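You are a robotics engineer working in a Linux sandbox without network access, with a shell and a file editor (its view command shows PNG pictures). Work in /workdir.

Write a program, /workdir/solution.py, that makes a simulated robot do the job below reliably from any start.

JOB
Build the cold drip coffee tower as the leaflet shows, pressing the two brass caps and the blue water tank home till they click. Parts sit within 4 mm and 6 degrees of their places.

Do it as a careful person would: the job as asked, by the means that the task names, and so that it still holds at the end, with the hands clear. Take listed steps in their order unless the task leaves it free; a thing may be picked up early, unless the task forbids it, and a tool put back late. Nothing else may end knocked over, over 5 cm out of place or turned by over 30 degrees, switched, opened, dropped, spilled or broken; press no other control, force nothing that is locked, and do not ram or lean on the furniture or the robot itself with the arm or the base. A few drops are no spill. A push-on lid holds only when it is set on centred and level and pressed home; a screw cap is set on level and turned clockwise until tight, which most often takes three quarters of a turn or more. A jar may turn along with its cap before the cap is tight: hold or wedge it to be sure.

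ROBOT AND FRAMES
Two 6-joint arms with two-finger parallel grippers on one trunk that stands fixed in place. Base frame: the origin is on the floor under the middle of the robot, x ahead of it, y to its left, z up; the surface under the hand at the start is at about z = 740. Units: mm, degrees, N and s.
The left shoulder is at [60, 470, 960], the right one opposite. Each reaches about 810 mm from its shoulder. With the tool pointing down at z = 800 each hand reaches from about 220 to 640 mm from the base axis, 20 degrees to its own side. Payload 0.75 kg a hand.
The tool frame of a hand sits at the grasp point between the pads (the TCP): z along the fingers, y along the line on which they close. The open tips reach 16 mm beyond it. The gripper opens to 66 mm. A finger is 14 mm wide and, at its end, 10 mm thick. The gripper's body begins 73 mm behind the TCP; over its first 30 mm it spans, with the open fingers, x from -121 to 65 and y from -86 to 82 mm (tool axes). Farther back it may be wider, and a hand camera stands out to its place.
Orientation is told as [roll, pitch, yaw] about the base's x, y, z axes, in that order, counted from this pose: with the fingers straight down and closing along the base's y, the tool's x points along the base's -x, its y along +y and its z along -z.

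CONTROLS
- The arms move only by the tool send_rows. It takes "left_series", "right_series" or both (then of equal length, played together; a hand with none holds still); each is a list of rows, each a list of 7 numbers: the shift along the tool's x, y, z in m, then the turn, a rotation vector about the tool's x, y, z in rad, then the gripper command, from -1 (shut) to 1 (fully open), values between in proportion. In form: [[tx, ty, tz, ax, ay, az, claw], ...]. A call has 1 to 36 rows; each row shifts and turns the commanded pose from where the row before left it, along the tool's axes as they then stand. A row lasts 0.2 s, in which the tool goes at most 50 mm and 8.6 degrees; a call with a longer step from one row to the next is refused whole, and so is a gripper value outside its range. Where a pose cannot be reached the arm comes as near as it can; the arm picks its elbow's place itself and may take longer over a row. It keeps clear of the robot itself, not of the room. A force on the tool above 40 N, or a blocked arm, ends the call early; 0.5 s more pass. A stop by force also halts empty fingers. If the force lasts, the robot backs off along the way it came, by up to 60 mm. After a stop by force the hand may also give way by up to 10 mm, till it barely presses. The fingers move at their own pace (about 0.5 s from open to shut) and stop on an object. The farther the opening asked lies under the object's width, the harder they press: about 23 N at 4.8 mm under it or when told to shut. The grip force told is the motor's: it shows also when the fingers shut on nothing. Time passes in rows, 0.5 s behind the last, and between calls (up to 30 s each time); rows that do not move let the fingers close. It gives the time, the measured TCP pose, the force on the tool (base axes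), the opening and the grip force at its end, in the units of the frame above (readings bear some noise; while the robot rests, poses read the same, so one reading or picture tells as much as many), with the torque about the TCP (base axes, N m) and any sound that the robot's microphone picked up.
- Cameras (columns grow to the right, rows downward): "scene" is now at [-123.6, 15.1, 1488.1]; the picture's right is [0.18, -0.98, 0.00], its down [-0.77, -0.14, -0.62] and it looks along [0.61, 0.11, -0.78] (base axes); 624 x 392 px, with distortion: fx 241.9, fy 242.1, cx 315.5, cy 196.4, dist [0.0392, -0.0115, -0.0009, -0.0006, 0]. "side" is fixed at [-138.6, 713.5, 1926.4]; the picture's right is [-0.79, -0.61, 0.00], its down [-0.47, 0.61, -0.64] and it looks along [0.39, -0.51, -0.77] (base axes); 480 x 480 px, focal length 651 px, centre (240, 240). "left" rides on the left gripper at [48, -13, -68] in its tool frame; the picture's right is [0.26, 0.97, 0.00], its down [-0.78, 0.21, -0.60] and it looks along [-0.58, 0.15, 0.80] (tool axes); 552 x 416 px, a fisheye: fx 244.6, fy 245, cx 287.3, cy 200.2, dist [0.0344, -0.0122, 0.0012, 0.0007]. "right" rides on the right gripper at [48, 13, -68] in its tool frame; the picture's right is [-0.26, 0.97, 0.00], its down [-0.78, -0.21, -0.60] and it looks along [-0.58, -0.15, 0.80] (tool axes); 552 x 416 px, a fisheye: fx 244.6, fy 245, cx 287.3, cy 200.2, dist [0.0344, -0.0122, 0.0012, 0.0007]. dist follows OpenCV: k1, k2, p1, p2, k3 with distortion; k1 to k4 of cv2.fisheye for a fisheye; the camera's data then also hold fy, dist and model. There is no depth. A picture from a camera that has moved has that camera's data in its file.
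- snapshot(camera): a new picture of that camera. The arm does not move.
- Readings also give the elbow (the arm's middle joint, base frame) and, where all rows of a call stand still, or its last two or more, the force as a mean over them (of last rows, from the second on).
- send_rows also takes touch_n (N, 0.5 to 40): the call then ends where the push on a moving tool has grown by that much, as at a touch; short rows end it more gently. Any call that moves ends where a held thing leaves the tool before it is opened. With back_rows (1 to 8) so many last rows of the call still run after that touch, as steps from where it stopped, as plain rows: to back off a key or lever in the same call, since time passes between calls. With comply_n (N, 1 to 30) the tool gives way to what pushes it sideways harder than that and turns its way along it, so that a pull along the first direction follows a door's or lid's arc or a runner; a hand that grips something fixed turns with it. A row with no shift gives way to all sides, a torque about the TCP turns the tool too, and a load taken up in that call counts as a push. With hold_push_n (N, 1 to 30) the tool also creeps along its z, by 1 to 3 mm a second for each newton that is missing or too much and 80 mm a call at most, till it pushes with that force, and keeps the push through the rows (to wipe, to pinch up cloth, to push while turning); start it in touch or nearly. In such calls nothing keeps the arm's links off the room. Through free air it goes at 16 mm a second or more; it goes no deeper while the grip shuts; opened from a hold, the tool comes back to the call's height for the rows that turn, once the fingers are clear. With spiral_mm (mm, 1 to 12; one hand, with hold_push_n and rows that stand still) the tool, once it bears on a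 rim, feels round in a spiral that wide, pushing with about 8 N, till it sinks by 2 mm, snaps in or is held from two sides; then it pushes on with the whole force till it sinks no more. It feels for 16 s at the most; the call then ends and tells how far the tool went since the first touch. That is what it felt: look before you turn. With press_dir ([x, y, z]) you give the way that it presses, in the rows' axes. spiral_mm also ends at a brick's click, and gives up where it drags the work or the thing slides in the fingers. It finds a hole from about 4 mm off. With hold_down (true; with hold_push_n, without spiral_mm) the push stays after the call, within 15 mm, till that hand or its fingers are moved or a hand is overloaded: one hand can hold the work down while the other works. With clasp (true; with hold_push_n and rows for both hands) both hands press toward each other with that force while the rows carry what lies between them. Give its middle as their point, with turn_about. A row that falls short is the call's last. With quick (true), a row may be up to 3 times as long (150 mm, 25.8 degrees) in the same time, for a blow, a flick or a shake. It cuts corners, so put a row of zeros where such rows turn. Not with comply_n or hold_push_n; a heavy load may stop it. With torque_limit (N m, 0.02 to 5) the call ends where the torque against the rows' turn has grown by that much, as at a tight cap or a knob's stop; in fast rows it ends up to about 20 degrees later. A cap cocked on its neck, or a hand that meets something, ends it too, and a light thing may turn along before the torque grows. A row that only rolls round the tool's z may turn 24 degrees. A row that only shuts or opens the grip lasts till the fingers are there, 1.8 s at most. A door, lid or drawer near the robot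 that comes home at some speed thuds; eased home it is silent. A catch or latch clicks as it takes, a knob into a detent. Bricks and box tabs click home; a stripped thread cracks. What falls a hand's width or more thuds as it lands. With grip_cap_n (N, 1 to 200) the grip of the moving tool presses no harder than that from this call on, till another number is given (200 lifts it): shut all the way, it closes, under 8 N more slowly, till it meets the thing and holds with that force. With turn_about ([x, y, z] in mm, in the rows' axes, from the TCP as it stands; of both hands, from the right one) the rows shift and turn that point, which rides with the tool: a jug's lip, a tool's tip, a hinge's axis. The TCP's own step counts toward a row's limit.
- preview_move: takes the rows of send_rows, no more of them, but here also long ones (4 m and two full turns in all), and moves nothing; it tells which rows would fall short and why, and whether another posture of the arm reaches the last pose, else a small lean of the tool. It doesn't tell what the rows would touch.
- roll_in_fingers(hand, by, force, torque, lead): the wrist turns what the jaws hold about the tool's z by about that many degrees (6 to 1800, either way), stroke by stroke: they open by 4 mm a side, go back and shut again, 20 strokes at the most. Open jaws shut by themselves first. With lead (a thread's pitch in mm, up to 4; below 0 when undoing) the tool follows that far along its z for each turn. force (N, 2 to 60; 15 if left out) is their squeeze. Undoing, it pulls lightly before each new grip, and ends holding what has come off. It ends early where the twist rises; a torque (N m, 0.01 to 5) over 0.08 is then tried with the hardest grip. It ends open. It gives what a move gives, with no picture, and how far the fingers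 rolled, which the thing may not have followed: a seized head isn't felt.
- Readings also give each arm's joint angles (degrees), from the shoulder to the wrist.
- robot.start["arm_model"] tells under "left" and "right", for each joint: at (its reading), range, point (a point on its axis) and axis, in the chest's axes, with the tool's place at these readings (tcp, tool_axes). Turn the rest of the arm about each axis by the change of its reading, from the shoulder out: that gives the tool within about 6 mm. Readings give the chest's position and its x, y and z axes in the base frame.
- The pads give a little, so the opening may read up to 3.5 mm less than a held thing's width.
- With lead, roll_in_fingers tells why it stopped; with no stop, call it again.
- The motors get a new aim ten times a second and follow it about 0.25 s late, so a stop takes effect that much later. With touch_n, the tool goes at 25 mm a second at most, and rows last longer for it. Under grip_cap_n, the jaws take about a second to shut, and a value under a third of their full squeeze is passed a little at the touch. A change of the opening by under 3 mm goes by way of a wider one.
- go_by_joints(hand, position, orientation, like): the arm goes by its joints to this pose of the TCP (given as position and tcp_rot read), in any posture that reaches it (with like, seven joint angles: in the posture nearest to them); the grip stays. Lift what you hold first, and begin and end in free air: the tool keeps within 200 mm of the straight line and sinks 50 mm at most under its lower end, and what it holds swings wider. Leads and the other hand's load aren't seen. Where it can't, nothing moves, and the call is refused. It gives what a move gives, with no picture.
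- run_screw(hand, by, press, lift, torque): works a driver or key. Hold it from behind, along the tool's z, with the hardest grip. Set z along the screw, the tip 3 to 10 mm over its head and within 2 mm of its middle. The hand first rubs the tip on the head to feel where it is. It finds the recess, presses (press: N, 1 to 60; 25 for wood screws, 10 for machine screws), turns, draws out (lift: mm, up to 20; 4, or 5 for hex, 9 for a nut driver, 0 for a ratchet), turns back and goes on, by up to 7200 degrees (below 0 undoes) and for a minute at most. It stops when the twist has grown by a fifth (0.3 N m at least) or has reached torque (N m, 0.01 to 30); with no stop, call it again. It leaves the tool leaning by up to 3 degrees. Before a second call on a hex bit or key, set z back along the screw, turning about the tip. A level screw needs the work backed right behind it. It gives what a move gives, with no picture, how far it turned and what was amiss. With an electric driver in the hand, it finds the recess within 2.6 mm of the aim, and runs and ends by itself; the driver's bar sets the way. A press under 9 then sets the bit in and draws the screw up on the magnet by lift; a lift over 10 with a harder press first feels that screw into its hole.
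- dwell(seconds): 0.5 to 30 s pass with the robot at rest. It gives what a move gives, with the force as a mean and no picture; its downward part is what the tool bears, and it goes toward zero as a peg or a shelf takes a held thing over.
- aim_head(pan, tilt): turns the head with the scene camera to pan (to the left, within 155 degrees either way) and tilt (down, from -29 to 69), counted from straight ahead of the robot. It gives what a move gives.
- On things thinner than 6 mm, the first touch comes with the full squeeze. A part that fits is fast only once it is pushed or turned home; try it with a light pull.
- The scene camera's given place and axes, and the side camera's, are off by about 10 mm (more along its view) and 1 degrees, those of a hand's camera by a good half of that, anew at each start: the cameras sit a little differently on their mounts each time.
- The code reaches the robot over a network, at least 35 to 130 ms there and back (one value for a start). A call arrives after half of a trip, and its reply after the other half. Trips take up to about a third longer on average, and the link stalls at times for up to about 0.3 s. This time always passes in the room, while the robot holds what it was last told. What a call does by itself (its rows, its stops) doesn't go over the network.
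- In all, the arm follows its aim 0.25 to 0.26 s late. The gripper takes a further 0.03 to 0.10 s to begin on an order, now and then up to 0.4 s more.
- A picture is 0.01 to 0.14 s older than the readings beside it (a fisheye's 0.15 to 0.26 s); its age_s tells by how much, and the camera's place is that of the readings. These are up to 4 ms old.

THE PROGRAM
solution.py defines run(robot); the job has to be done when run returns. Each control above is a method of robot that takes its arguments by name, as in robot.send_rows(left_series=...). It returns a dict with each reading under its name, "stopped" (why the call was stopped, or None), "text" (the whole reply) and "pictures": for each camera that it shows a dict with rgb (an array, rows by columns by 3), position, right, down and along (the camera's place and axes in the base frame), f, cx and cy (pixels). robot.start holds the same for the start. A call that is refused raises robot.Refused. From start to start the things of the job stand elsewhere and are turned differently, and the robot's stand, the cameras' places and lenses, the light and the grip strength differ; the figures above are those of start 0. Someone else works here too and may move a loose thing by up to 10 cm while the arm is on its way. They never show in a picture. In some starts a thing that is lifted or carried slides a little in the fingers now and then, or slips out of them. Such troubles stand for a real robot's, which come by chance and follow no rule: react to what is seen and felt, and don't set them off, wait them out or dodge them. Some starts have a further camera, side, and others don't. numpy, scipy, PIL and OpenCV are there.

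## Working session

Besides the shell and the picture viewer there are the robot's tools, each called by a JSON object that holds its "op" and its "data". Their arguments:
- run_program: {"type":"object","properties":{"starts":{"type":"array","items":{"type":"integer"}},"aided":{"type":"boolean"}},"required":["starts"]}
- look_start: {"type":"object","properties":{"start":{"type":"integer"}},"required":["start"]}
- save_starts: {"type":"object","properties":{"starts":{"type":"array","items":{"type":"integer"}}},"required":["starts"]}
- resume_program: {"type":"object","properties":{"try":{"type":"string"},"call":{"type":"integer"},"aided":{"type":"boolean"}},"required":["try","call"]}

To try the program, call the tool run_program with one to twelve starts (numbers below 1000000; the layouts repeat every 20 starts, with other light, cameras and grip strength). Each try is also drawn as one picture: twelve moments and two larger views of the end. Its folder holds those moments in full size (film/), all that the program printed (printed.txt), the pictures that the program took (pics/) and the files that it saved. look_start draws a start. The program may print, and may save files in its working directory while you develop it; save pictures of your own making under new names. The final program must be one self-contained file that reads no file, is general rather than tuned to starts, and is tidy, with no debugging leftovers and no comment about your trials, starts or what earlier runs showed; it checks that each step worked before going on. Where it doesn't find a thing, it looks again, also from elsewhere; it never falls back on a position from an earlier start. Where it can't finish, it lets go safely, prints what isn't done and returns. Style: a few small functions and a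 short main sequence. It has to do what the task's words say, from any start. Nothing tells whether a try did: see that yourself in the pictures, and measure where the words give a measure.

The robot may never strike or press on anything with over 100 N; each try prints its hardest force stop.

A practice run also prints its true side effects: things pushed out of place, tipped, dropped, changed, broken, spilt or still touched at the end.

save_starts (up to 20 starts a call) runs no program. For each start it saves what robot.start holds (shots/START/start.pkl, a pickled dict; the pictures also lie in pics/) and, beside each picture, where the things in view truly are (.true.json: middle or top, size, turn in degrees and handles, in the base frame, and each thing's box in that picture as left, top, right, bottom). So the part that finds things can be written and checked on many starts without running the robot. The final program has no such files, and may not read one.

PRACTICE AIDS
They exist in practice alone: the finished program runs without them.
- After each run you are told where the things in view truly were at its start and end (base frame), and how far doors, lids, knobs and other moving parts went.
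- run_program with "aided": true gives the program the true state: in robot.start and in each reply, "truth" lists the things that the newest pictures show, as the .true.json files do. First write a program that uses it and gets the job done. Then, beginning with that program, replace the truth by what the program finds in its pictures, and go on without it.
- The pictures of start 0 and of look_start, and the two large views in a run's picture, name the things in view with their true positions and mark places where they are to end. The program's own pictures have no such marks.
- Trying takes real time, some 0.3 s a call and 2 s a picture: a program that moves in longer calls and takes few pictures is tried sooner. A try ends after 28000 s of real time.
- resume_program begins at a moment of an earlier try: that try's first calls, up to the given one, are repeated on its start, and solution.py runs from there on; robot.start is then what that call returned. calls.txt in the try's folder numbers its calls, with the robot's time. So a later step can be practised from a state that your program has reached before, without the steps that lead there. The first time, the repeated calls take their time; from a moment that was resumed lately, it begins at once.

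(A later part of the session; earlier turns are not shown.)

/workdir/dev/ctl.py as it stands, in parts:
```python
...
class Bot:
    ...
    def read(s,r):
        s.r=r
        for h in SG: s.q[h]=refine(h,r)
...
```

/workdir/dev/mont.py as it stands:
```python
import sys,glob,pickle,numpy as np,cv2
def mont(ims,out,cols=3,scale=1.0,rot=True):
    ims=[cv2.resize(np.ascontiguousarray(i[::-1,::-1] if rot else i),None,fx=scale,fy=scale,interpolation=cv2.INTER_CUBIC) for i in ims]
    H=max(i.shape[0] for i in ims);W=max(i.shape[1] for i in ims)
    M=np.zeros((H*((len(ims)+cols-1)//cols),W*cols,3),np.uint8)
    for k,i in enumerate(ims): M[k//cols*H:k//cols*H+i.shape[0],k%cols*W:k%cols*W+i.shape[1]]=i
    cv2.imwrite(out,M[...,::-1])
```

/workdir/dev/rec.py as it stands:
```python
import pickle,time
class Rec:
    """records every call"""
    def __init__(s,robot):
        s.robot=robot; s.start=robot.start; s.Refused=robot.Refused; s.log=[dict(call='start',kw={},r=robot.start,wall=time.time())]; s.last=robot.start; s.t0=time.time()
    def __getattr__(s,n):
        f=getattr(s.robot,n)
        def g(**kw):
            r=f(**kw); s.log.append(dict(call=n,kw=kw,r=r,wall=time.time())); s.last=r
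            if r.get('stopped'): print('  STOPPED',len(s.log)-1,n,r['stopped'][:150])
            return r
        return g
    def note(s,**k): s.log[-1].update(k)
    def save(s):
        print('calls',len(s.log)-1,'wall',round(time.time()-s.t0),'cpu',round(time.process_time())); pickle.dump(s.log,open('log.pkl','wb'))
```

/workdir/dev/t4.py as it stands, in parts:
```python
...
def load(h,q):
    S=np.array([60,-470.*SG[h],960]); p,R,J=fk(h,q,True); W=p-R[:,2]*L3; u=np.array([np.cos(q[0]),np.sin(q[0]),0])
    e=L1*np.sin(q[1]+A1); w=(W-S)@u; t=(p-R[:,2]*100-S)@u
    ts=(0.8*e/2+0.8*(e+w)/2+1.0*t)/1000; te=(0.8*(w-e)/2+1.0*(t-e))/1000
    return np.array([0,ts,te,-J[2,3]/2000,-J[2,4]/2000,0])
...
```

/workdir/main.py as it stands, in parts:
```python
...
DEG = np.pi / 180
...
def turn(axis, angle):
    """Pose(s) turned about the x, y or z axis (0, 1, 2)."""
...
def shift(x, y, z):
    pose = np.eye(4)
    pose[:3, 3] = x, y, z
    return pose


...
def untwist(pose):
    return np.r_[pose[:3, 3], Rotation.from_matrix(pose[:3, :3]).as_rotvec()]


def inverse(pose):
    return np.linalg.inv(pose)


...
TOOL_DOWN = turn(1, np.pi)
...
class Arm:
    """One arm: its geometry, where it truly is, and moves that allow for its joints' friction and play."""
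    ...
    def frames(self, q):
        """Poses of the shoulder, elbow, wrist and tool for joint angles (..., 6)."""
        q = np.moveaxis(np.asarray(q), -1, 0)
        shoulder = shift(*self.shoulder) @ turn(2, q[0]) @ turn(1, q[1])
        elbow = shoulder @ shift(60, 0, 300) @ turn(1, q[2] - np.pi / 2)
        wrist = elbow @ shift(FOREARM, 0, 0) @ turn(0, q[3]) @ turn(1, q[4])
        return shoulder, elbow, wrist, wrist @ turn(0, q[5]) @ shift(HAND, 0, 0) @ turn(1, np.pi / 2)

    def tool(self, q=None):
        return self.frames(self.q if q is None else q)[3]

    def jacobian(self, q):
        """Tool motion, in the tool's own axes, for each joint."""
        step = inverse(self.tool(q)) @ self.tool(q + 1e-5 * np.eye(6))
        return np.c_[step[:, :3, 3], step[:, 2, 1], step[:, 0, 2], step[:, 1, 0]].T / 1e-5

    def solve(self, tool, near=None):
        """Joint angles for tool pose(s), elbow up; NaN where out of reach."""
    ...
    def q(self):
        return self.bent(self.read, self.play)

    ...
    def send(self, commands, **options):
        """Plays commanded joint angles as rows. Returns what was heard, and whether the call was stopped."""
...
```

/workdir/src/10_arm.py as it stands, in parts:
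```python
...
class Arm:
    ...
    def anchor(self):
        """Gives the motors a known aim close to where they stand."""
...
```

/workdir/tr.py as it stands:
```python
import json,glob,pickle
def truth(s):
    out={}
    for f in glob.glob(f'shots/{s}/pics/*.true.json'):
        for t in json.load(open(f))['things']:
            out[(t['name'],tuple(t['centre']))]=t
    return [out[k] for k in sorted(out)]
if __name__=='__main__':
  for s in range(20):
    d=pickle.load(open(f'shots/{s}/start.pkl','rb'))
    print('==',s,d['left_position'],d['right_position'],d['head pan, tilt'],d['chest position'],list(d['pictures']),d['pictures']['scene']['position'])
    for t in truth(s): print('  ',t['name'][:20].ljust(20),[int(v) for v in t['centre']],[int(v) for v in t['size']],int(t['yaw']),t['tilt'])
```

```bash
cd /workdir
cat > dev/t7.py <<'E'
import sys; sys.path[:0]=['/workdir/dev','/workdir']
from tr import truth
import numpy as np
for s in range(20):
    T=truth(s); b=[t for t in T if 'base' in t['name']][0]; c=np.array(b['centre'][:2]); o=f"{s:2d} base {c} yaw {b['yaw']:6.1f}"
    for sh in ([60,-470],[60,470]):
        d=c-sh; a=(b['yaw']-np.degrees(np.arctan2(d[1],d[0]))+90)%180-90; o+=f" | d {np.hypot(*d):.0f} rel {a:4.0f}"
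    o+=' shelves '+' '.join(f"{t['centre'][0]:.0f},{t['centre'][1]:.0f},{t['yaw']:.0f}" for t in T if 'shelf' in t['name'])
    o+=' posts '+' '.join(f"{t['name'][0]}{t['centre'][0]:.0f},{t['centre'][1]:.0f}" for t in T if 'tower post' in t['name'])
    print(o)
print(truth(0)[3])
E
python3 dev/t7.py
```

```text
 0 base [426. -60.] yaw  -90.0 | d 550 rel   42 | d 644 rel  -35 shelves 504,-348,-90 594,-349,-90 posts d630,231 d640,174 p650,117 p660,60
 1 base [369.  48.] yaw  -89.0 | d 603 rel   32 | d 523 rel  -35 shelves 472,-329,-85 562,-321,-85 posts d660,232 d684,285 p611,127 p635,179
 2 base [536. -26.] yaw   87.0 | d 651 rel   44 | d 687 rel  -47 shelves 480,-346,-87 570,-341,-87 posts d663,260 d664,318 p662,144 p663,202
 3 base [431. -85.] yaw  108.0 | d 535 rel   62 | d 668 rel  -16 shelves 469,-317,-96 558,-326,-96 posts d551,320 d579,371 p496,218 p523,269
 4 base [ 452. -145.] yaw  -23.0 | d 509 rel  -63 | d 729 rel   34 shelves 498,-365,-97 588,-376,-97 posts d621,258 d622,316 p617,142 p619,200
 5 base [ 481. -160.] yaw  177.0 | d 523 rel  -39 | d 758 rel   53 shelves 496,-399,-79 585,-381,-79 posts d664,263 d692,314 p608,161 p636,212
 6 base [428. -21.] yaw  -85.0 | d 581 rel   44 | d 614 rel  -32 shelves 489,-366,-96 578,-375,-96 posts d483,314 d484,256 p485,198 p486,140
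 7 base [ 457. -102.] yaw -162.0 | d 541 rel  -25 | d 696 rel   73 shelves 496,-371,-92 586,-374,-92 posts d452,176 d485,223 p386,80 p419,128
 8 base [ 420. -103.] yaw   82.0 | d 514 rel   36 | d 677 rel  -40 shelves 485,-367,-96 575,-376,-96 posts d616,314 d632,258 p648,202 p663,146
 9 base [473. -77.] yaw -179.0 | d 570 rel  -43 | d 685 rel   54 shelves 457,-480,-97 546,-490,-97 posts d384,205 d386,147 p387,89 p389,31
10 base [384. -84.] yaw   34.0 | d 504 rel  -16 | d 642 rel  -86 shelves 503,-358,-89 593,-357,-89 posts d570,268 d570,326 p570,152 p570,210
11 base [431. -59.] yaw  176.0 | d 554 rel  -52 | d 646 rel   51 shelves 538,-414,-90 628,-415,-90 posts d650,230 d666,286 p618,119 p634,174
12 base [400.  14.] yaw -130.0 | d 591 rel   -5 | d 569 rel  -77 shelves 503,-321,-95 593,-329,-95 posts d527,308 d527,366 p526,192 p526,250
13 base [426. -82.] yaw  -10.0 | d 533 rel  -57 | d 662 rel   46 shelves 504,-398,-97 593,-409,-97 posts d549,211 d557,268 p534,96 p542,153
14 base [422. -30.] yaw  142.0 | d 570 rel  -89 | d 617 rel   16 shelves 482,-367,-84 572,-359,-84 posts d556,269 d556,327 p556,153 p556,211
15 base [ 476. -115.] yaw  -89.0 | d 547 rel   51 | d 718 rel  -34 shelves 489,-374,-91 579,-376,-91 posts d509,332 d525,277 p542,221 p558,166
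16 base [366.  -6.] yaw  106.0 | d 556 rel   49 | d 566 rel  -17 shelves 493,-334,-69 578,-303,-69 posts d556,269 d556,327 p556,153 p556,211
17 base [ 500. -135.] yaw -180.0 | d 553 rel  -37 | d 748 rel   54 shelves 497,-353,-91 587,-354,-91 posts d657,242 d674,187 p691,131 p708,76
18 base [446. -71.] yaw   14.0 | d 555 rel  -32 | d 665 rel   68 shelves 490,-395,-87 580,-390,-87 posts d638,144 d642,202 p629,29 p634,86
19 base [ 444. -105.] yaw  -89.0 | d 530 rel   47 | d 691 rel  -33 shelves 476,-368,-90 566,-368,-90 posts d540,239 d541,181 p543,123 p545,65
{'name': 'brass post cap', 'centre': [310.0, -64.0, 750.0], 'size': [22.0, 22.0, 20.0], 'yaw': -24.0, 'tilt': 0, 'foot_top_z': [740.0, 760.0], 'box': [134, 11, 163, 36]}
```

```bash
cd /workdir; python3 - <<'E'
import sys; sys.path[:0]=['/workdir/dev','/workdir']
import pickle,cv2,numpy as np
from mont import mont
ims=[]
for s in (0,2,3,5,7,9,12,16):
    d=pickle.load(open(f'shots/{s}/start.pkl','rb'))
    ims.append(d['pictures']['scene']['rgb'])
print([i.shape for i in ims])
im=np.vstack([np.hstack(ims[i:i+2]) for i in range(0,8,2)])
cv2.imwrite('v/a.png',im[...,::-1])
E
```

```text
[(392, 624, 3), (392, 624, 3), (392, 624, 3), (392, 624, 3), (392, 624, 3), (392, 624, 3), (392, 624, 3), (392, 624, 3)]
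```

View /workdir/v/a.png

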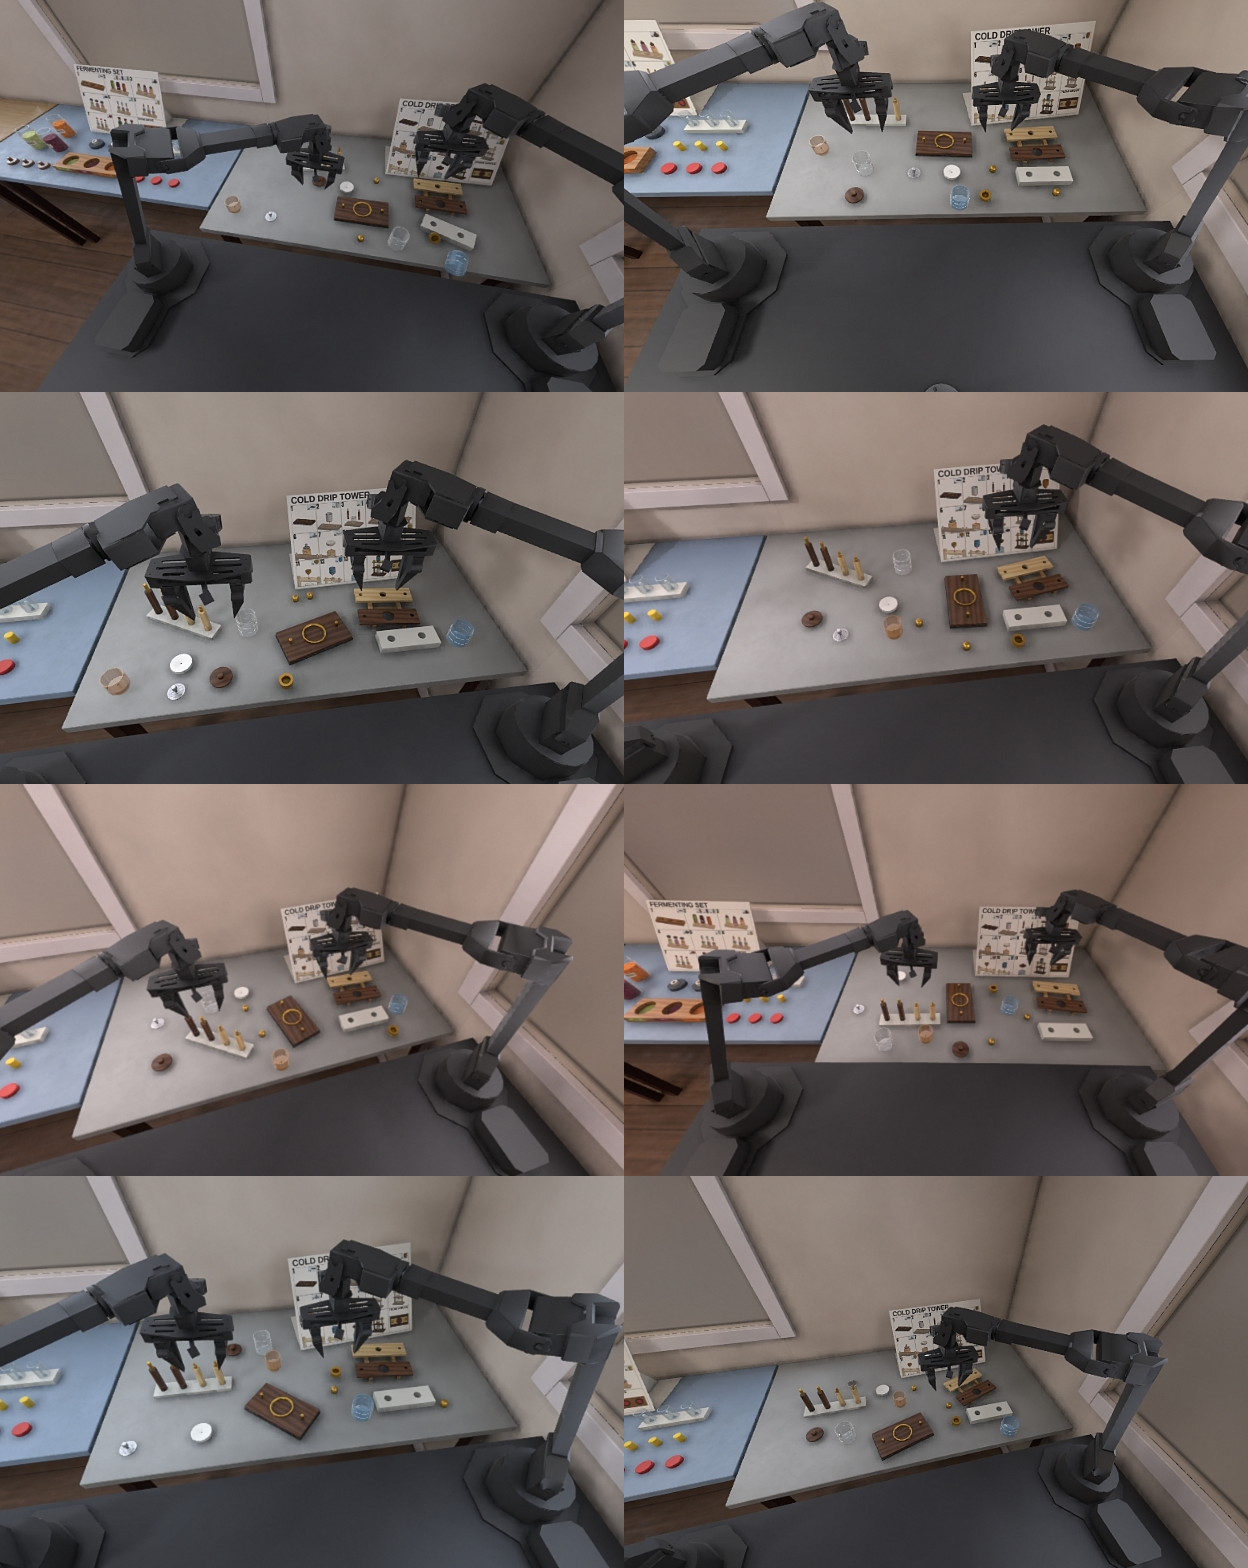

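```bash
cd /workdir; cat > solution.py <<'E'
import sys; sys.path[:0]=['/workdir/dev','/workdir']
from main import *
from rec import Rec
def run(robot):
    robot=Rec(robot); arms=[]; arms+=[Arm(robot,h,arms) for h in('left','right')]; A={a.name:a for a in arms}
    a=A['right']; a.anchor()
    def prev(*poses):
        P=[a.tool(a.command),*poses]
        rows=[[*(untwist(inverse(p)@q)*[1e-3,1e-3,1e-3,1,1,1]),1] for p,q in zip(P,P[1:])]
        r=robot.preview_move(right_series=rows); return r['text']
    for az,tilt,roll,z,y in [(0,0,0,760,-100),(0,0,0,800,-100),(0,0,0,860,-100),(0,0,0,900,-100),(0,0,180,760,-100),(0,0,90,760,-100),(45,0,0,760,-100),(45,30,0,760,-100),(45,45,0,760,-100),(45,45,0,800,-100),(90,45,0,760,-100),(60,20,0,760,-100),(0,0,0,760,0),(0,30,0,760,-470)]:
        R=turn(2,az*DEG)@turn(1,-tilt*DEG)@TOOL_DOWN@turn(2,roll*DEG*0.98)
        R0=turn(2,az*DEG)@turn(1,-tilt*DEG)@TOOL_DOWN@turn(2,roll*DEG*0.5)
        print(az,tilt,roll,z,y,prev(shift(400,y,950)@R0,shift(400,y,z)@R,shift(150,y,z)@R)[:700])
    robot.save()
E
```

```text
(no output)
```

{"op": "run_program", "data": {"starts": [9], "aided": true}}

```text
start 9: the program ran to its end; ended at 3 s after 15 calls; force stops 0; side effects: none; picture: runs/011_start9/film.png
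truly, at the start (base frame, mm): coffee tower base middle [473.0, -77.0, 759.0], turned -179.0 degrees; dark tower post middle [384.0, 205.0, 811.0], turned -89.0 degrees; pale tower post middle [387.0, 89.0, 802.0], turned -89.0 degrees; dark tower post middle [386.0, 147.0, 811.0], turned -89.0 degrees; pale tower post middle [389.0, 31.0, 802.0], turned -89.0 degrees; dark tower shelf middle [457.0, -480.0, 758.0], turned -97.0 degrees; pale tower shelf middle [546.0, -490.0, 758.0], turned -97.0 degrees; small glass beaker middle [283.0, 196.0, 775.0], turned 116.0 degrees; amber coffee funnel middle [306.0, 54.0, 770.0], turned -128.0 degrees; steel filter disc middle [437.0, 328.0, 754.0], turned -37.0 degrees; white drip dish middle [616.0, 188.0, 748.0], turned -97.0 degrees; brass drip nozzle middle [533.0, -222.0, 757.0], turned 171.0 degrees; wooden tank lid middle [264.0, -69.0, 753.0], turned 73.0 degrees; brass post cap middle [295.0, -181.0, 750.0], turned 147.0 degrees; brass post cap middle [402.0, -335.0, 750.0], turned 92.0 degrees; blue water tank middle [428.0, -264.0, 776.0], turned -16.0 degrees
truly, at the end (base frame, mm): coffee tower base middle [473.0, -77.0, 759.0], turned -179.0 degrees; dark tower post middle [384.0, 205.0, 811.0], turned -89.0 degrees; pale tower post middle [387.0, 89.0, 802.0], turned -89.0 degrees; dark tower post middle [386.0, 147.0, 811.0], turned -89.0 degrees; pale tower post middle [389.0, 31.0, 802.0], turned -89.0 degrees; dark tower shelf middle [457.0, -480.0, 758.0], turned -97.0 degrees; pale tower shelf middle [546.0, -490.0, 758.0], turned -97.0 degrees; small glass beaker middle [283.0, 196.0, 775.0], turned 116.0 degrees; amber coffee funnel middle [306.0, 54.0, 770.0], turned -128.0 degrees;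 steel filter disc middle [437.0, 328.0, 754.0], turned -37.0 degrees; white drip dish middle [616.0, 188.0, 748.0], turned -97.0 degrees; brass drip nozzle middle [533.0, -222.0, 757.0], turned 171.0 degrees; wooden tank lid middle [264.0, -69.0, 753.0], turned 73.0 degrees; brass post cap middle [295.0, -181.0, 750.0], turned 147.0 degrees; brass post cap middle [402.0, -335.0, 750.0], turned 92.0 degrees; blue water tank middle [428.0, -264.0, 776.0], turned -16.0 degrees
0 0 0 760 -100 right hand would fall short: row 3 (row 3: the arm would meet the robot's body; short by 86.0 mm and 0.0 degrees; no clear posture reaches the last pose from here)
0 0 0 800 -100 right hand would fall short: row 3 (row 3: the arm would meet the robot's body; short by 42.0 mm and 0.0 degrees; no clear posture reaches the last pose from here)
0 0 0 860 -100 every row is in reach
0 0 0 900 -100 every row is in reach
0 0 180 760 -100 right hand would fall short: row 2, 3 (row 2: joint 6 at its end (1 is at the shoulder); short by 104.0 mm and 48.0 degrees; no clear posture reaches the last pose from here)
0 0 90 760 -100 right hand would fall short: row 3 (row 3: the arm would meet the robot's body; short by 110.0 mm and 0.0 degrees; no clear posture reaches the last pose from here)
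45 0 0 760 -100 right hand would fall short: row 3 (row 3: the arm would meet the robot's body; short by 97.0 mm and 0.0 degrees; no clear posture reaches the last pose from here)
45 30 0 760 -100 right hand would fall short: row 3 (row 3: the arm would meet the robot's body; short by 130.0 mm and 0.0 degrees; no clear posture reaches the last pose from here)
45 45 0 760 -100 right hand would fall short: row 2, 3 (row 2: the arm can't take that pose from this posture; short by 114.0 mm and 0.0 degrees; no clear posture reaches the last pose from here)
45 45 0 800 -100 right hand would fall short: row 2, 3 (row 2: the arm can't take that pose from this posture; short by 71.0 mm and 0.0 degrees; no clear posture reaches the last pose from here)
90 45 0 760 -100 right hand would fall short: row 3 (row 3: the arm would meet the robot's body; short by 113.0 mm and 0.0 degrees; no clear posture reaches the last pose from here)
60 20 0 760 -100 right hand would fall short: row 3 (row 3: the arm would meet the robot's body; short by 121.0 mm and 0.0 degrees; no clear posture reaches the last pose from here)
0 0 0 760 0 right hand would fall short: row 1, 2, 3 (row 1: the arm is stretched; short by 12.0 mm and 0.0 degrees; no clear posture reaches the last pose from here)
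0 30 0 760 -470 right hand would fall short: row 3 (row 3: the arm would meet the robot's body; short by 125.0 mm and 0.0 degrees; no clear posture reaches the last pose from here)
calls 15 wall 4 cpu 1
```

```bash
cd /workdir
python3 - <<'E'
import sys; sys.path[:0]=['/workdir/dev','/workdir']
import pickle,cv2,numpy as np
from mont import mont
L=pickle.load(open('runs/007_start1/log.pkl','rb'))
print([(i,e.get('tag'),e.get('h'),list(e.keys())) for i,e in enumerate(L) if e.get('tag')=='fing'][:3])
print(open('dev/mont.py').read()); print(open('dev/ctl.py').read()[:1500])
E
```

```text
[(2, 'fing', None, ['tag', 'r', 'q', 'qc', 'wall', 'cam', 'pic', 'truth']), (3, 'fing', None, ['tag', 'r', 'q', 'qc', 'wall', 'cam', 'pic', 'truth']), (5, 'fing', None, ['tag', 'r', 'q', 'qc', 'wall', 'cam', 'pic', 'truth'])]
import sys,glob,pickle,numpy as np,cv2
def mont(ims,out,cols=3,scale=1.0,rot=True):
    ims=[cv2.resize(np.ascontiguousarray(i[::-1,::-1] if rot else i),None,fx=scale,fy=scale,interpolation=cv2.INTER_CUBIC) for i in ims]
    H=max(i.shape[0] for i in ims);W=max(i.shape[1] for i in ims)
    M=np.zeros((H*((len(ims)+cols-1)//cols),W*cols,3),np.uint8)
    for k,i in enumerate(ims): M[k//cols*H:k//cols*H+i.shape[0],k%cols*W:k%cols*W+i.shape[1]]=i
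    cv2.imwrite(out,M[...,::-1])

import numpy as np, pickle, time
from kin import *
W=np.radians([0.17,1.05,0.42,0.25,0.35,0.25])
def plane(h,p,tilt,roll=0):
    a=np.arctan2(p[1]+470*SG[h],p[0]-60)
    return Rz(a)@Ry(-np.radians(tilt))@R0@Rz(np.radians(roll))
class Bot:
    def __init__(s,robot):
        s.robot=robot; s.r=robot.start; s.log=[]; s.q={}; s.qc={}; s.s={}; s.g={h:1.0 for h in SG}
        s.read(s.r)
        for h in SG: s.qc[h]=s.q[h].copy(); s.s[h]=np.zeros(6)
        s.truth=robot.start.get('truth'); s.rec('start',s.r)
    def rec(s,tag,r,**k):
        s.log.append(dict(tag=tag,r=r,q={h:s.q[h].copy() for h in SG},qc={h:s.qc[h].copy() for h in SG},wall=time.time(),**k))
    def read(s,r):
        s.r=r
        for h in SG: s.q[h]=refine(h,r)
    def pose(s,h): return fk(h,s.q[h])
    def rows(s,h,qs,g):
        p,R=fk(h,s.qc[h]); out=[]
        for q in qs:
            a,Q=fk(h,q); out.append([*(R.T@(a-p)/1000),*lg(R.T@Q),g]); p,R=a,Q
        return out
    def go(s,h,p,R,g=None,step=30,joint=False,tag='go',**kw):
        if g is not None: s.g[h]=g
        p=np.array(p,float); p0,Ra=s.pose(h); rv=lg(Ra.T@R)
        n=int(max(np.linalg.norm(p-p0)/step,np.degrees(np.linalg.norm(rv))/5))+1
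        q=s.q[h]; st=s.s[h].copy(); off=s.qc[h]-q-st; qs=[]
        for i in range(1,n+1):
            qn=ik(h,p0+(p-p0)*i/n,Ra@ex(rv*i/n),q); d=qn-q
            st=np.where(np.abs(d)>np.radians(0.04),np.sign(d)*W,st)
            qs.append(qn+st+off); q=qn
        q0=s.q[h]; qc0=s.qc[h]
        r=s.robot.send
```

```bash
cd /workdir; python3 - <<'E'
import sys; sys.path[:0]=['/workdir/dev','/workdir']
import pickle,cv2,numpy as np
from mont import mont
L=pickle.load(open('runs/007_start1/log.pkl','rb'))
F=[e for e in L if e.get('tag')=='fing']
print([(e['cam'],e['r'][e['cam']+'_opening']) for e in F])
ims=[(255*(e['pic']['rgb']/255)**0.55).astype(np.uint8) for e in F if e['cam']=='right']
mont(ims,'v/a.png',2,1.6)
print({k:v for k,v in F[0]['pic'].items() if k!='rgb'})
E
```

```text
[('left', 16.2), ('right', 16.2), ('left', 33.3), ('right', 33.0), ('left', 49.2), ('right', 49.2), ('left', 65.9), ('right', 66.2)]
{'position': array([ 250.5,  178.3, 1153.4]), 'right': array([-0.2553,  0.9668,  0.0075]), 'down': array([0.7772, 0.2006, 0.5966]), 'along': array([ 0.5752,  0.158 , -0.8026]), 'f': 244.6, 'cx': 287.3, 'cy': 200.2, 'fy': 245.0, 'dist': array([ 0.0344, -0.0122,  0.0012,  0.0007]), 'model': 'fisheye', 'age_s': 0.218}
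```

View /workdir/v/a.png

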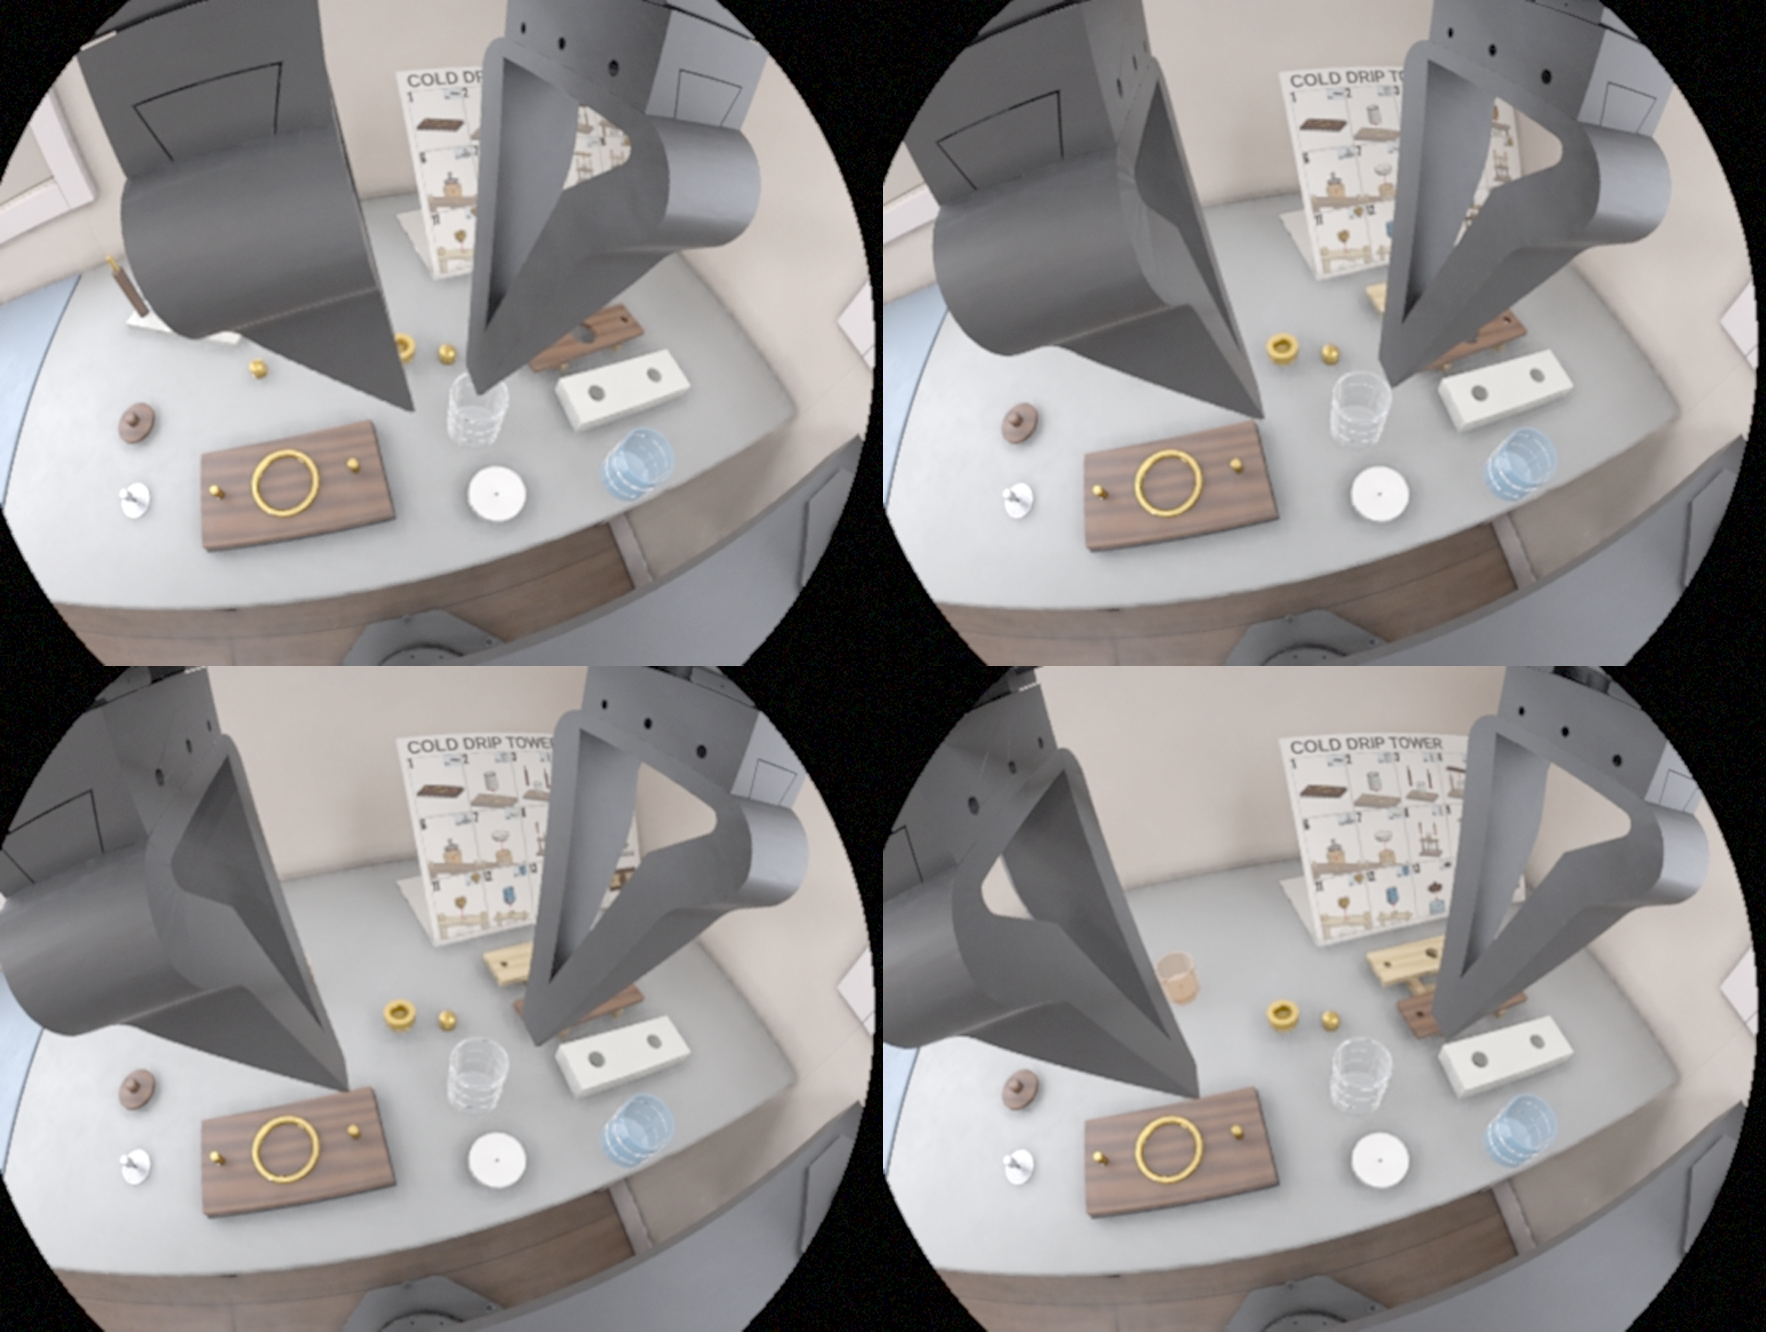

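```bash
cd /workdir; cat > dev/t8.py <<'E'
import sys,pickle; sys.path[:0]=['/workdir/dev','/workdir']
from main import *
np.set_printoptions(precision=2,suppress=True,linewidth=200)
class R: pass
rows=[]
for s in (9,29):
    L=pickle.load(open(f'runs/010_start{s}/log.pkl','rb')); r=R(); r.start=L[0]['r']; arms=[]; arms+=[Arm(r,h,arms) for h in('left','right')]; A={a.name:a for a in arms}
    bad=set()
    for i,e in enumerate(L):
        if 'aim' in e:
            h=e['h']; a=A[h]; q=e['read']; T=a.tool(q); J=a.jacobian(q); Rm=T[:3,:3]
            if any('out of reach' in k for k in e['r']): bad.add(h)
            tau=J[:3].T@(Rm.T@e['r'][h+'_force'])/1000+J[3:].T@(Rm.T@e['r'][h+'_moment'])
            fr=a.frames(q); reach=[norm((f[:3,3]-a.shoulder)[:2]) for f in fr]
            rows.append((h in bad,tau,(e['cmd']-q)/DEG,(e['aim']-e['q0'])/DEG,q/DEG,reach))
            if s==9 and (h not in bad or i>60 and i<75): print(i,h[0],'tau',tau,'lead',rows[-1][2],'mv',rows[-1][3].round(1),'q5 %.0f'%(q[4]/DEG),np.round(reach[1:]))
pickle.dump(rows,open('v/t8.pkl','wb'))
E
python3 dev/t8.py
```

```text
3 l tau [-0.21 -0.51 -3.61 -0.4  -1.94 -0.05] lead [ 0.21 -1.85  0.09 -0.18 -0.2   0.04] mv [ 52.2 -34.5  36.9  -4.8 -11.6  52.1] q5 78 [ 11. 310. 336.]
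4 r tau [-0.2   0.91 -1.77  0.05 -0.55  0.05] lead [ 0.24 -1.64  0.39  2.16 -0.82 -2.09] mv [  5.1  -9.7  54.6   2.1 -86.  -23.5] q5 -1 [ 58. 244. 371.]
5 r tau [-0.28 -1.87 -1.64  0.01 -0.64 -0.03] lead [ 0.14  0.23  0.34  0.56 -0.9  -0.21] mv [  0.1  11.1   1.8   2.  -14.   -1.9] q5 -15 [120. 244. 369.]
7 r tau [-0.27 -0.85  1.28  0.    0.3  -0.08] lead [ 0.14 -0.16 -0.41  0.26 -0.49 -0.02] mv [-0.   7.4 -0.2  0.4 -8.6  0.3] q5 -23 [160. 245. 372.]
9 r tau [ 0.64  2.24  2.18 -0.05  0.81 -0.04] lead [-0.23 -1.76 -0.87 -6.8   0.37  6.4 ] mv [ -0.  -21.   -1.8  -0.   21.8  -0.2] q5 -1 [ 58. 244. 372.]
10 r tau [-0.01  0.14  2.47  0.03  1.03  0.03] lead [-0.03  0.01 -0.92 -0.97  0.1   1.05] mv [ -1.9  22.4 -35.4  -6.6  12.1   6.8] q5 11 [171. 402. 528.]
11 r tau [ 0.05 -1.86 -1.27  0.03 -0.38  0.03] lead [ 0.07  0.04 -0.23  3.15 -0.38 -3.23] mv [  0.1   9.1   1.1  -0.5 -11.3   0.9] q5 -1 [211. 398. 525.]
13 r tau [ 0.2  -1.71  0.96  0.01  0.52  0.01] lead [-0.32  0.18 -0.76 -1.8  -0.48  1.6 ] mv [-0.1  4.9 -1.1  3.8 -4.6 -3.6] q5 -5 [229. 402. 531.]
15 r tau [-0.49  3.04  2.27  0.03  0.72  0.06] lead [-0.27 -2.46 -0.6   1.66 -0.17 -1.83] mv [ -0.1 -15.   -1.1  -2.1  15.9   1.7] q5 11 [173. 404. 530.]
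16 r tau [-0.02  0.64 -1.99 -0.03 -0.53 -0.03] lead [-0.01 -1.32  0.32 -2.03 -1.01  2.17] mv [ 23.1 -26.7  40.8   2.  -18.4  -1.9] q5 -7 [ 39. 217. 354.]
17 r tau [ 0.05 -1.84 -2.02  0.02 -0.82  0.05] lead [-0.09  0.15  0.15 -0.04 -0.42 -0.01] mv [ -0.1  19.1   1.8  -2.  -20.8   2. ] q5 -28 [137. 216. 353.]
35 l tau [-0.06 -1.98 -2.38 -0.05 -0.83 -0.07] lead [-0.41  0.16  0.06 -0.85 -0.39  0.86] mv [-17.3  11.6  36.2  -0.  -83.3  -0.2] q5 -6 [ 74. 251. 384.]
36 l tau [ 0.19 -1.92 -1.85  0.01 -0.74  0.02] lead [-0.34  0.29  0.12 -0.74 -0.74  0.6 ] mv [ -0.3  14.7   1.2  -0.7 -17.2   1.1] q5 -22 [150. 250. 383.]
38 l tau [ 0.4  -2.97  2.74 -0.25  0.12  0.07] lead [-0.19  0.35 -0.7   0.02 -0.75  0.31] mv [-0.1  7.7 -1.  -0.4 -7.8  0.4] q5 -30 [186. 251. 385.]
40 l tau [-0.08  2.81  2.38  0.04  0.89  0.04] lead [ 0.02 -1.9  -0.61  1.9  -0.14 -1.91] mv [  0.  -24.2  -0.9   0.5  24.2   0. ] q5 -5 [ 71. 253. 387.]
41 l tau [ 0.27  0.82  3.58  0.05  1.77 -0.01] lead [-0.06 -0.48 -0.82 -0.59  0.28  0.53] mv [ -6.   22.8 -53.    1.7  29.   -2.2] q5 24 [186. 460. 594.]
42 l tau [ 0.2  -1.63 -1.58  0.02 -0.49  0.02] lead [ 0.11 -0.24  0.19  1.88 -0.67 -2.1 ] mv [  0.1  13.8   5.1  -1.1 -20.2   0.4] q5 4 [240. 456. 591.]
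44 l tau [-0.28 -1.36  1.96  0.01  0.91  0.01] lead [-0.09 -0.03 -0.78  1.39 -0.54 -1.35] mv [-0.   4.2 -0.7  2.2 -4.2 -2.4] q5 -1 [254. 457. 593.]
46 l tau [ 0.27  3.4   2.59  0.04  0.78 -0.03] lead [ 0.22 -2.8  -0.84 -0.32  0.25  0.05] mv [  0.1 -19.6  -4.9   1.2  24.3  -1.6] q5 24 [187. 460. 594.]
47 l tau [ 0.21  0.26 -2.75 -0.03 -1.78 -0.04] lead [ 0.05 -1.63  0.29 -0.19 -0.04 -0.13] mv [  4.6 -36.7  41.   -0.8   9.3   0.1] q5 34 [  4. 268. 362.]
48 l tau [ 0.3   0.1  -2.44  0.08 -1.07  0.04] lead [-0.19 -1.16  0.32  0.25 -0.81 -0.27] mv [-28.6 -16.   19.3  -0.2 -15.3  -0.1] q5 18 [ 84. 173. 304.]
49 l tau [ 0.13 -2.09 -2.25 -0.05 -1.03 -0.04] lead [-0.94  0.16  0.09 -1.19 -0.18  0.28] mv [ -0.   30.2   9.6   0.3 -39.4  -0.1] q5 -22 [ 77. 173. 303.]
61 l tau [-0.24  2.2   4.48  0.05  2.93 -0.  ] lead [-0.17 -0.3   0.76  0.19 -1.64 -0.24] mv [-23.9  38.3 -35.3  -0.1  -4.5  -0.1] q5 86 [232. 531. 527.]
62 l tau [ 0.23 -0.58 -3.39 -0.04 -2.71 -0.04] lead [ 0.02 -2.34  2.22  0.21 -2.24  0.05] mv [ 0.2 -0.4  2.9  0.1 -2.8  0.2] q5 84 [233. 530. 527.]
63 l tau [-0.43 -1.57 -3.71 -0.27 -2.45 -0.04] lead [-0.06 -2.08  2.06  0.22 -2.08 -0.15] mv [ 0.  -0.3  2.4  0.1 -1.9  0.2] q5 82 [233. 529. 527.]
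64 l tau [-0.02  2.28  1.68  0.03  0.24 -0.02] lead [-0.21 -2.64  0.9   0.21 -1.32 -0.17] mv [-0.1 -1.  -2.   0.1  3.3  0.1] q5 86 [233. 531. 525.]
65 l tau [ 0.09 -0.38 -3.77 -0.07 -2.15 -0.  ] lead [-0.13 -2.18  1.69  0.71 -2.17 -0.58] mv [ 17.3 -30.4  37.9   0.1 -44.1   0.1] q5 42 [103. 394. 506.]
66 l tau [ 0.18 -2.14 -2.39 -0.01 -0.79  0.01] lead [-0.13  0.28  1.68  0.2  -2.37 -0.32] mv [-0.1  0.1  2.4  0.6 -3.1 -0.3] q5 40 [104. 392. 505.]
67 l tau [-0.69 -2.36 -2.24 -0.11 -0.59  0.1 ] lead [-0.01  0.15  1.47  0.6  -2.   -0.44] mv [ 0.2  0.4  1.1 -0.1 -1.7  0. ] q5 38 [107. 392. 505.]
68 l tau [-0.04  2.72  2.04  0.05  0.43 -0.  ] lead [-0.11 -2.45  1.07  0.77 -1.93 -0.72] mv [ 0.  -1.2 -2.9  0.5  4.  -0.1] q5 43 [103. 395. 506.]
69 l tau [ 0.45  1.26  3.72  0.34  2.2  -0.02] lead [-0.29 -0.36  1.22  0.18 -1.55 -0.21] mv [ -2.8   6.  -22.2   0.5  51.4  -0.1] q5 95 [136. 436. 429.]
70 l tau [ 0.44 -0.27 -3.45  0.02 -2.42 -0.02] lead [-0.19 -2.95  2.74  0.12 -2.44  0.13] mv [-0.  -0.7  3.6 -0.1 -3.3  0.1] q5 92 [137. 437. 431.]
71 l tau [ 0.16 -0.29 -3.45  0.02 -2.46  0.04] lead [ 0.01 -2.67  2.52  0.11 -2.06 -0.09] mv [ 0.1 -0.8  2.6 -0.1 -1.7  0.1] q5 90 [135. 435. 430.]
72 l tau [ 0.39  2.16  1.52  0.31 -0.15  0.02] lead [-0.06 -2.73  1.56  0.23 -1.69  0.03] mv [ 0.  -0.7 -3.6 -0.1  4.3  0.1] q5 95 [135. 435. 429.]
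73 l tau [ 0.13 -0.31  1.21  0.14  1.2   0.03] lead [-0.45 -0.13  1.03  0.26 -1.83 -0.34] mv [ -5.2  11.6  -0.5  -0.  -32.3   0.1] q5 62 [189. 486. 553.]
74 l tau [ 0.54 -2.24 -2.11  0.17 -0.64  0.05] lead [-0.35 -0.14  1.49  0.27 -1.71 -0.34] mv [-0.2  0.3  2.   0.  -2.3  0. ] q5 60 [191. 485. 550.]
```

```bash
cd /workdir; cat > solution.py <<'E'
import sys; sys.path[:0]=['/workdir/dev','/workdir']
from main import *
from rec import Rec
def run(robot):
    robot=Rec(robot); arms=[]; arms+=[Arm(robot,h,arms) for h in('left','right')]; A={a.name:a for a in arms}
    for a in arms: a.anchor()
    rng=np.random.default_rng(int(robot.start['left_position'][0]*10))
    def plane(a,p,tilt,az): return shift(*p)@turn(2,az+np.arctan2(*(np.array(p)-a.shoulder)[1::-1]))@turn(1,-tilt*DEG)@TOOL_DOWN
    F=np.array([.15,1.1,.42,.2,.33,.25])*DEG; M=np.array([0,-1.0,-.15,0,-.2,0])*DEG
    for h in A:
        a=A[h]; s=1 if h=='left' else -1
        k=0
        while k<7:
            p=np.array([rng.uniform(330,600),s*rng.uniform(180,400),rng.uniform(920,1080)]); t=rng.uniform(0,60)
            T=plane(a,p,t,rng.uniform(-.5,.5)); q=a.solve(T); q2=a.solve(shift(0,0,-16)@T,q)
            if np.isnan(q+q2).any() or abs(q[4])<15*DEG: continue
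            k+=1
            a.send([q+M]); robot.note(h=h,tag='far',aim=q,read=a.read,cmd=a.command)
            w=np.sign(q2-q)
            for rep,(amp,n) in enumerate([(.7,1),(.7,1),(.7,3),(1.5,3)]):
                back=q+M-w*(F+amp*DEG); fw=q+M+w*F
                a.send([back,back,*np.linspace(fw-w*amp*DEG,fw,n+1)[1:],fw]); robot.note(h=h,tag='hook%d'%rep,aim=q,read=a.read,cmd=a.command,w=w)
                if rep%2:
                    for f in (.5,1):
                        a.send(list(np.linspace(a.command,fw+f*(q2-q),3)[1:])); robot.note(h=h,tag='down',aim=q+f*(q2-q),read=a.read,cmd=a.command,w=w,mv=(q2-q)/2)
            w=-w; back=q+M-w*(F+amp*DEG); fw=q+M+w*F
            a.send([back,back,*np.linspace(fw-w*amp*DEG,fw,n+1)[1:],fw]); robot.note(h=h,tag='rev',aim=q,read=a.read,cmd=a.command,w=w)
        a.send([a.solve(plane(a,[400,450*s,1050],0,0))])
    robot.save()
E
```

```text
(no output)
```

{"op": "run_program", "data": {"starts": [9,13], "aided": true}}

```text
start 9: the program crashed; ended at 31 s after 23 calls; force stops 0; side effects: none; picture: runs/012_start9/film.png
truly, at the start (base frame, mm): coffee tower base middle [473.0, -77.0, 759.0], turned -179.0 degrees; dark tower post middle [384.0, 205.0, 811.0], turned -89.0 degrees; pale tower post middle [387.0, 89.0, 802.0], turned -89.0 degrees; dark tower post middle [386.0, 147.0, 811.0], turned -89.0 degrees; pale tower post middle [389.0, 31.0, 802.0], turned -89.0 degrees; dark tower shelf middle [457.0, -480.0, 758.0], turned -97.0 degrees; pale tower shelf middle [546.0, -490.0, 758.0], turned -97.0 degrees; small glass beaker middle [283.0, 196.0, 775.0], turned 116.0 degrees; amber coffee funnel middle [306.0, 54.0, 770.0], turned -128.0 degrees; steel filter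 disc middle [437.0, 328.0, 754.0], turned -37.0 degrees; white drip dish middle [616.0, 188.0, 748.0], turned -97.0 degrees; brass drip nozzle middle [533.0, -222.0, 757.0], turned 171.0 degrees; wooden tank lid middle [264.0, -69.0, 753.0], turned 73.0 degrees; brass post cap middle [295.0, -181.0, 750.0], turned 147.0 degrees; brass post cap middle [402.0, -335.0, 750.0], turned 92.0 degrees; blue water tank middle [428.0, -264.0, 776.0], turned -16.0 degrees
truly, at the end (base frame, mm): coffee tower base middle [473.0, -77.0, 759.0], turned -179.0 degrees; dark tower post middle [384.0, 205.0, 811.0], turned -89.0 degrees; pale tower post middle [387.0, 89.0, 802.0], turned -89.0 degrees; dark tower post middle [386.0, 147.0, 811.0], turned -89.0 degrees; pale tower post middle [389.0, 31.0, 802.0], turned -89.0 degrees; dark tower shelf middle [457.0, -480.0, 758.0], turned -97.0 degrees; pale tower shelf middle [546.0, -490.0, 758.0], turned -97.0 degrees; small glass beaker middle [283.0, 196.0, 775.0], turned 116.0 degrees; amber coffee funnel middle [306.0, 54.0, 770.0], turned -128.0 degrees; steel filter disc middle [437.0, 328.0, 754.0], turned -37.0 degrees; white drip dish middle [616.0, 188.0, 748.0], turned -97.0 degrees; brass drip nozzle middle [533.0, -222.0, 757.0], turned 171.0 degrees; wooden tank lid middle [264.0, -69.0, 753.0], turned 73.0 degrees; brass post cap middle [295.0, -181.0, 750.0], turned 147.0 degrees; brass post cap middle [402.0, -335.0, 750.0], turned 92.0 degrees; blue water tank middle [428.0, -264.0, 776.0], turned -16.0 degrees
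Traceback (most recent call last):
  File "solution.py", line 18, in run
    a.send([q+M]); robot.note(h=h,tag='far',aim=q,read=a.read,cmd=a.command)
    ~~~~~~^^^^^^^
  File "/workdir/main.py", line 179, in send
    reply = self.robot.send_rows(**{self.name + "_series": rows[first:first + 36]}, **options)
  File "/workdir/dev/rec.py", line 9, in g
    r=f(**kw); s.log.append(dict(call=n,kw=kw,r=r,wall=time.time())); s.last=r
Refused: row 1 steps farther than a row can; nothing moved

start 13: the program crashed; ended at 44 s after 33 calls; force stops 0; side effects: none; picture: runs/012_start13/film.png
truly, at the start (base frame, mm): coffee tower base middle [426.0, -82.0, 759.0], turned -10.0 degrees; dark tower post middle [557.0, 268.0, 811.0], turned -98.0 degrees; pale tower post middle [542.0, 153.0, 802.0], turned -98.0 degrees; dark tower post middle [549.0, 211.0, 811.0], turned -98.0 degrees; pale tower post middle [534.0, 96.0, 802.0], turned -98.0 degrees; dark tower shelf middle [504.0, -398.0, 758.0], turned -97.0 degrees; pale tower shelf middle [593.0, -409.0, 758.0], turned -97.0 degrees; small glass beaker middle [374.0, 60.0, 775.0], turned -136.0 degrees; amber coffee funnel middle [444.0, 178.0, 770.0], turned -9.0 degrees; steel filter disc middle [431.0, 284.0, 754.0], turned -17.0 degrees; white drip dish middle [662.0, 179.0, 748.0], turned 12.0 degrees; brass drip nozzle middle [464.0, -249.0, 757.0], turned 175.0 degrees; wooden tank lid middle [604.0, 380.0, 753.0], turned -121.0 degrees; brass post cap middle [342.0, -194.0, 750.0], turned 31.0 degrees; brass post cap middle [421.0, -186.0, 750.0], turned 63.0 degrees; blue water tank middle [297.0, -445.0, 776.0], turned 16.0 degrees
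truly, at the end (base frame, mm): coffee tower base middle [426.0, -82.0, 759.0], turned -10.0 degrees; dark tower post middle [557.0, 268.0, 811.0], turned -98.0 degrees; pale tower post middle [542.0, 153.0, 802.0], turned -98.0 degrees; dark tower post middle [549.0, 211.0, 811.0], turned -98.0 degrees; pale tower post middle [534.0, 96.0, 802.0], turned -98.0 degrees; dark tower shelf middle [504.0, -398.0, 758.0], turned -97.0 degrees; pale tower shelf middle [593.0, -409.0, 758.0], turned -97.0 degrees; small glass beaker middle [374.0, 60.0, 775.0], turned -136.0 degrees; amber coffee funnel middle [444.0, 178.0, 770.0], turned -9.0 degrees; steel filter disc middle [431.0, 284.0, 754.0], turned -17.0 degrees; white drip dish middle [662.0, 179.0, 748.0], turned 12.0 degrees; brass drip nozzle middle [464.0, -249.0, 757.0], turned 175.0 degrees; wooden tank lid middle [604.0, 380.0, 753.0], turned -121.0 degrees; brass post cap middle [342.0, -194.0, 750.0], turned 31.0 degrees; brass post cap middle [421.0, -186.0, 750.0], turned 63.0 degrees; blue water tank middle [297.0, -445.0, 776.0], turned 16.0 degrees
Traceback (most recent call last):
  File "solution.py", line 18, in run
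    a.send([q+M]); robot.note(h=h,tag='far',aim=q,read=a.read,cmd=a.command)
    ~~~~~~^^^^^^^
  File "/workdir/main.py", line 179, in send
    reply = self.robot.send_rows(**{self.name + "_series": rows[first:first + 36]}, **options)
  File "/workdir/dev/rec.py", line 9, in g
    r=f(**kw); s.log.append(dict(call=n,kw=kw,r=r,wall=time.time())); s.last=r
Refused: row 1 steps farther than a row can; nothing moved
```

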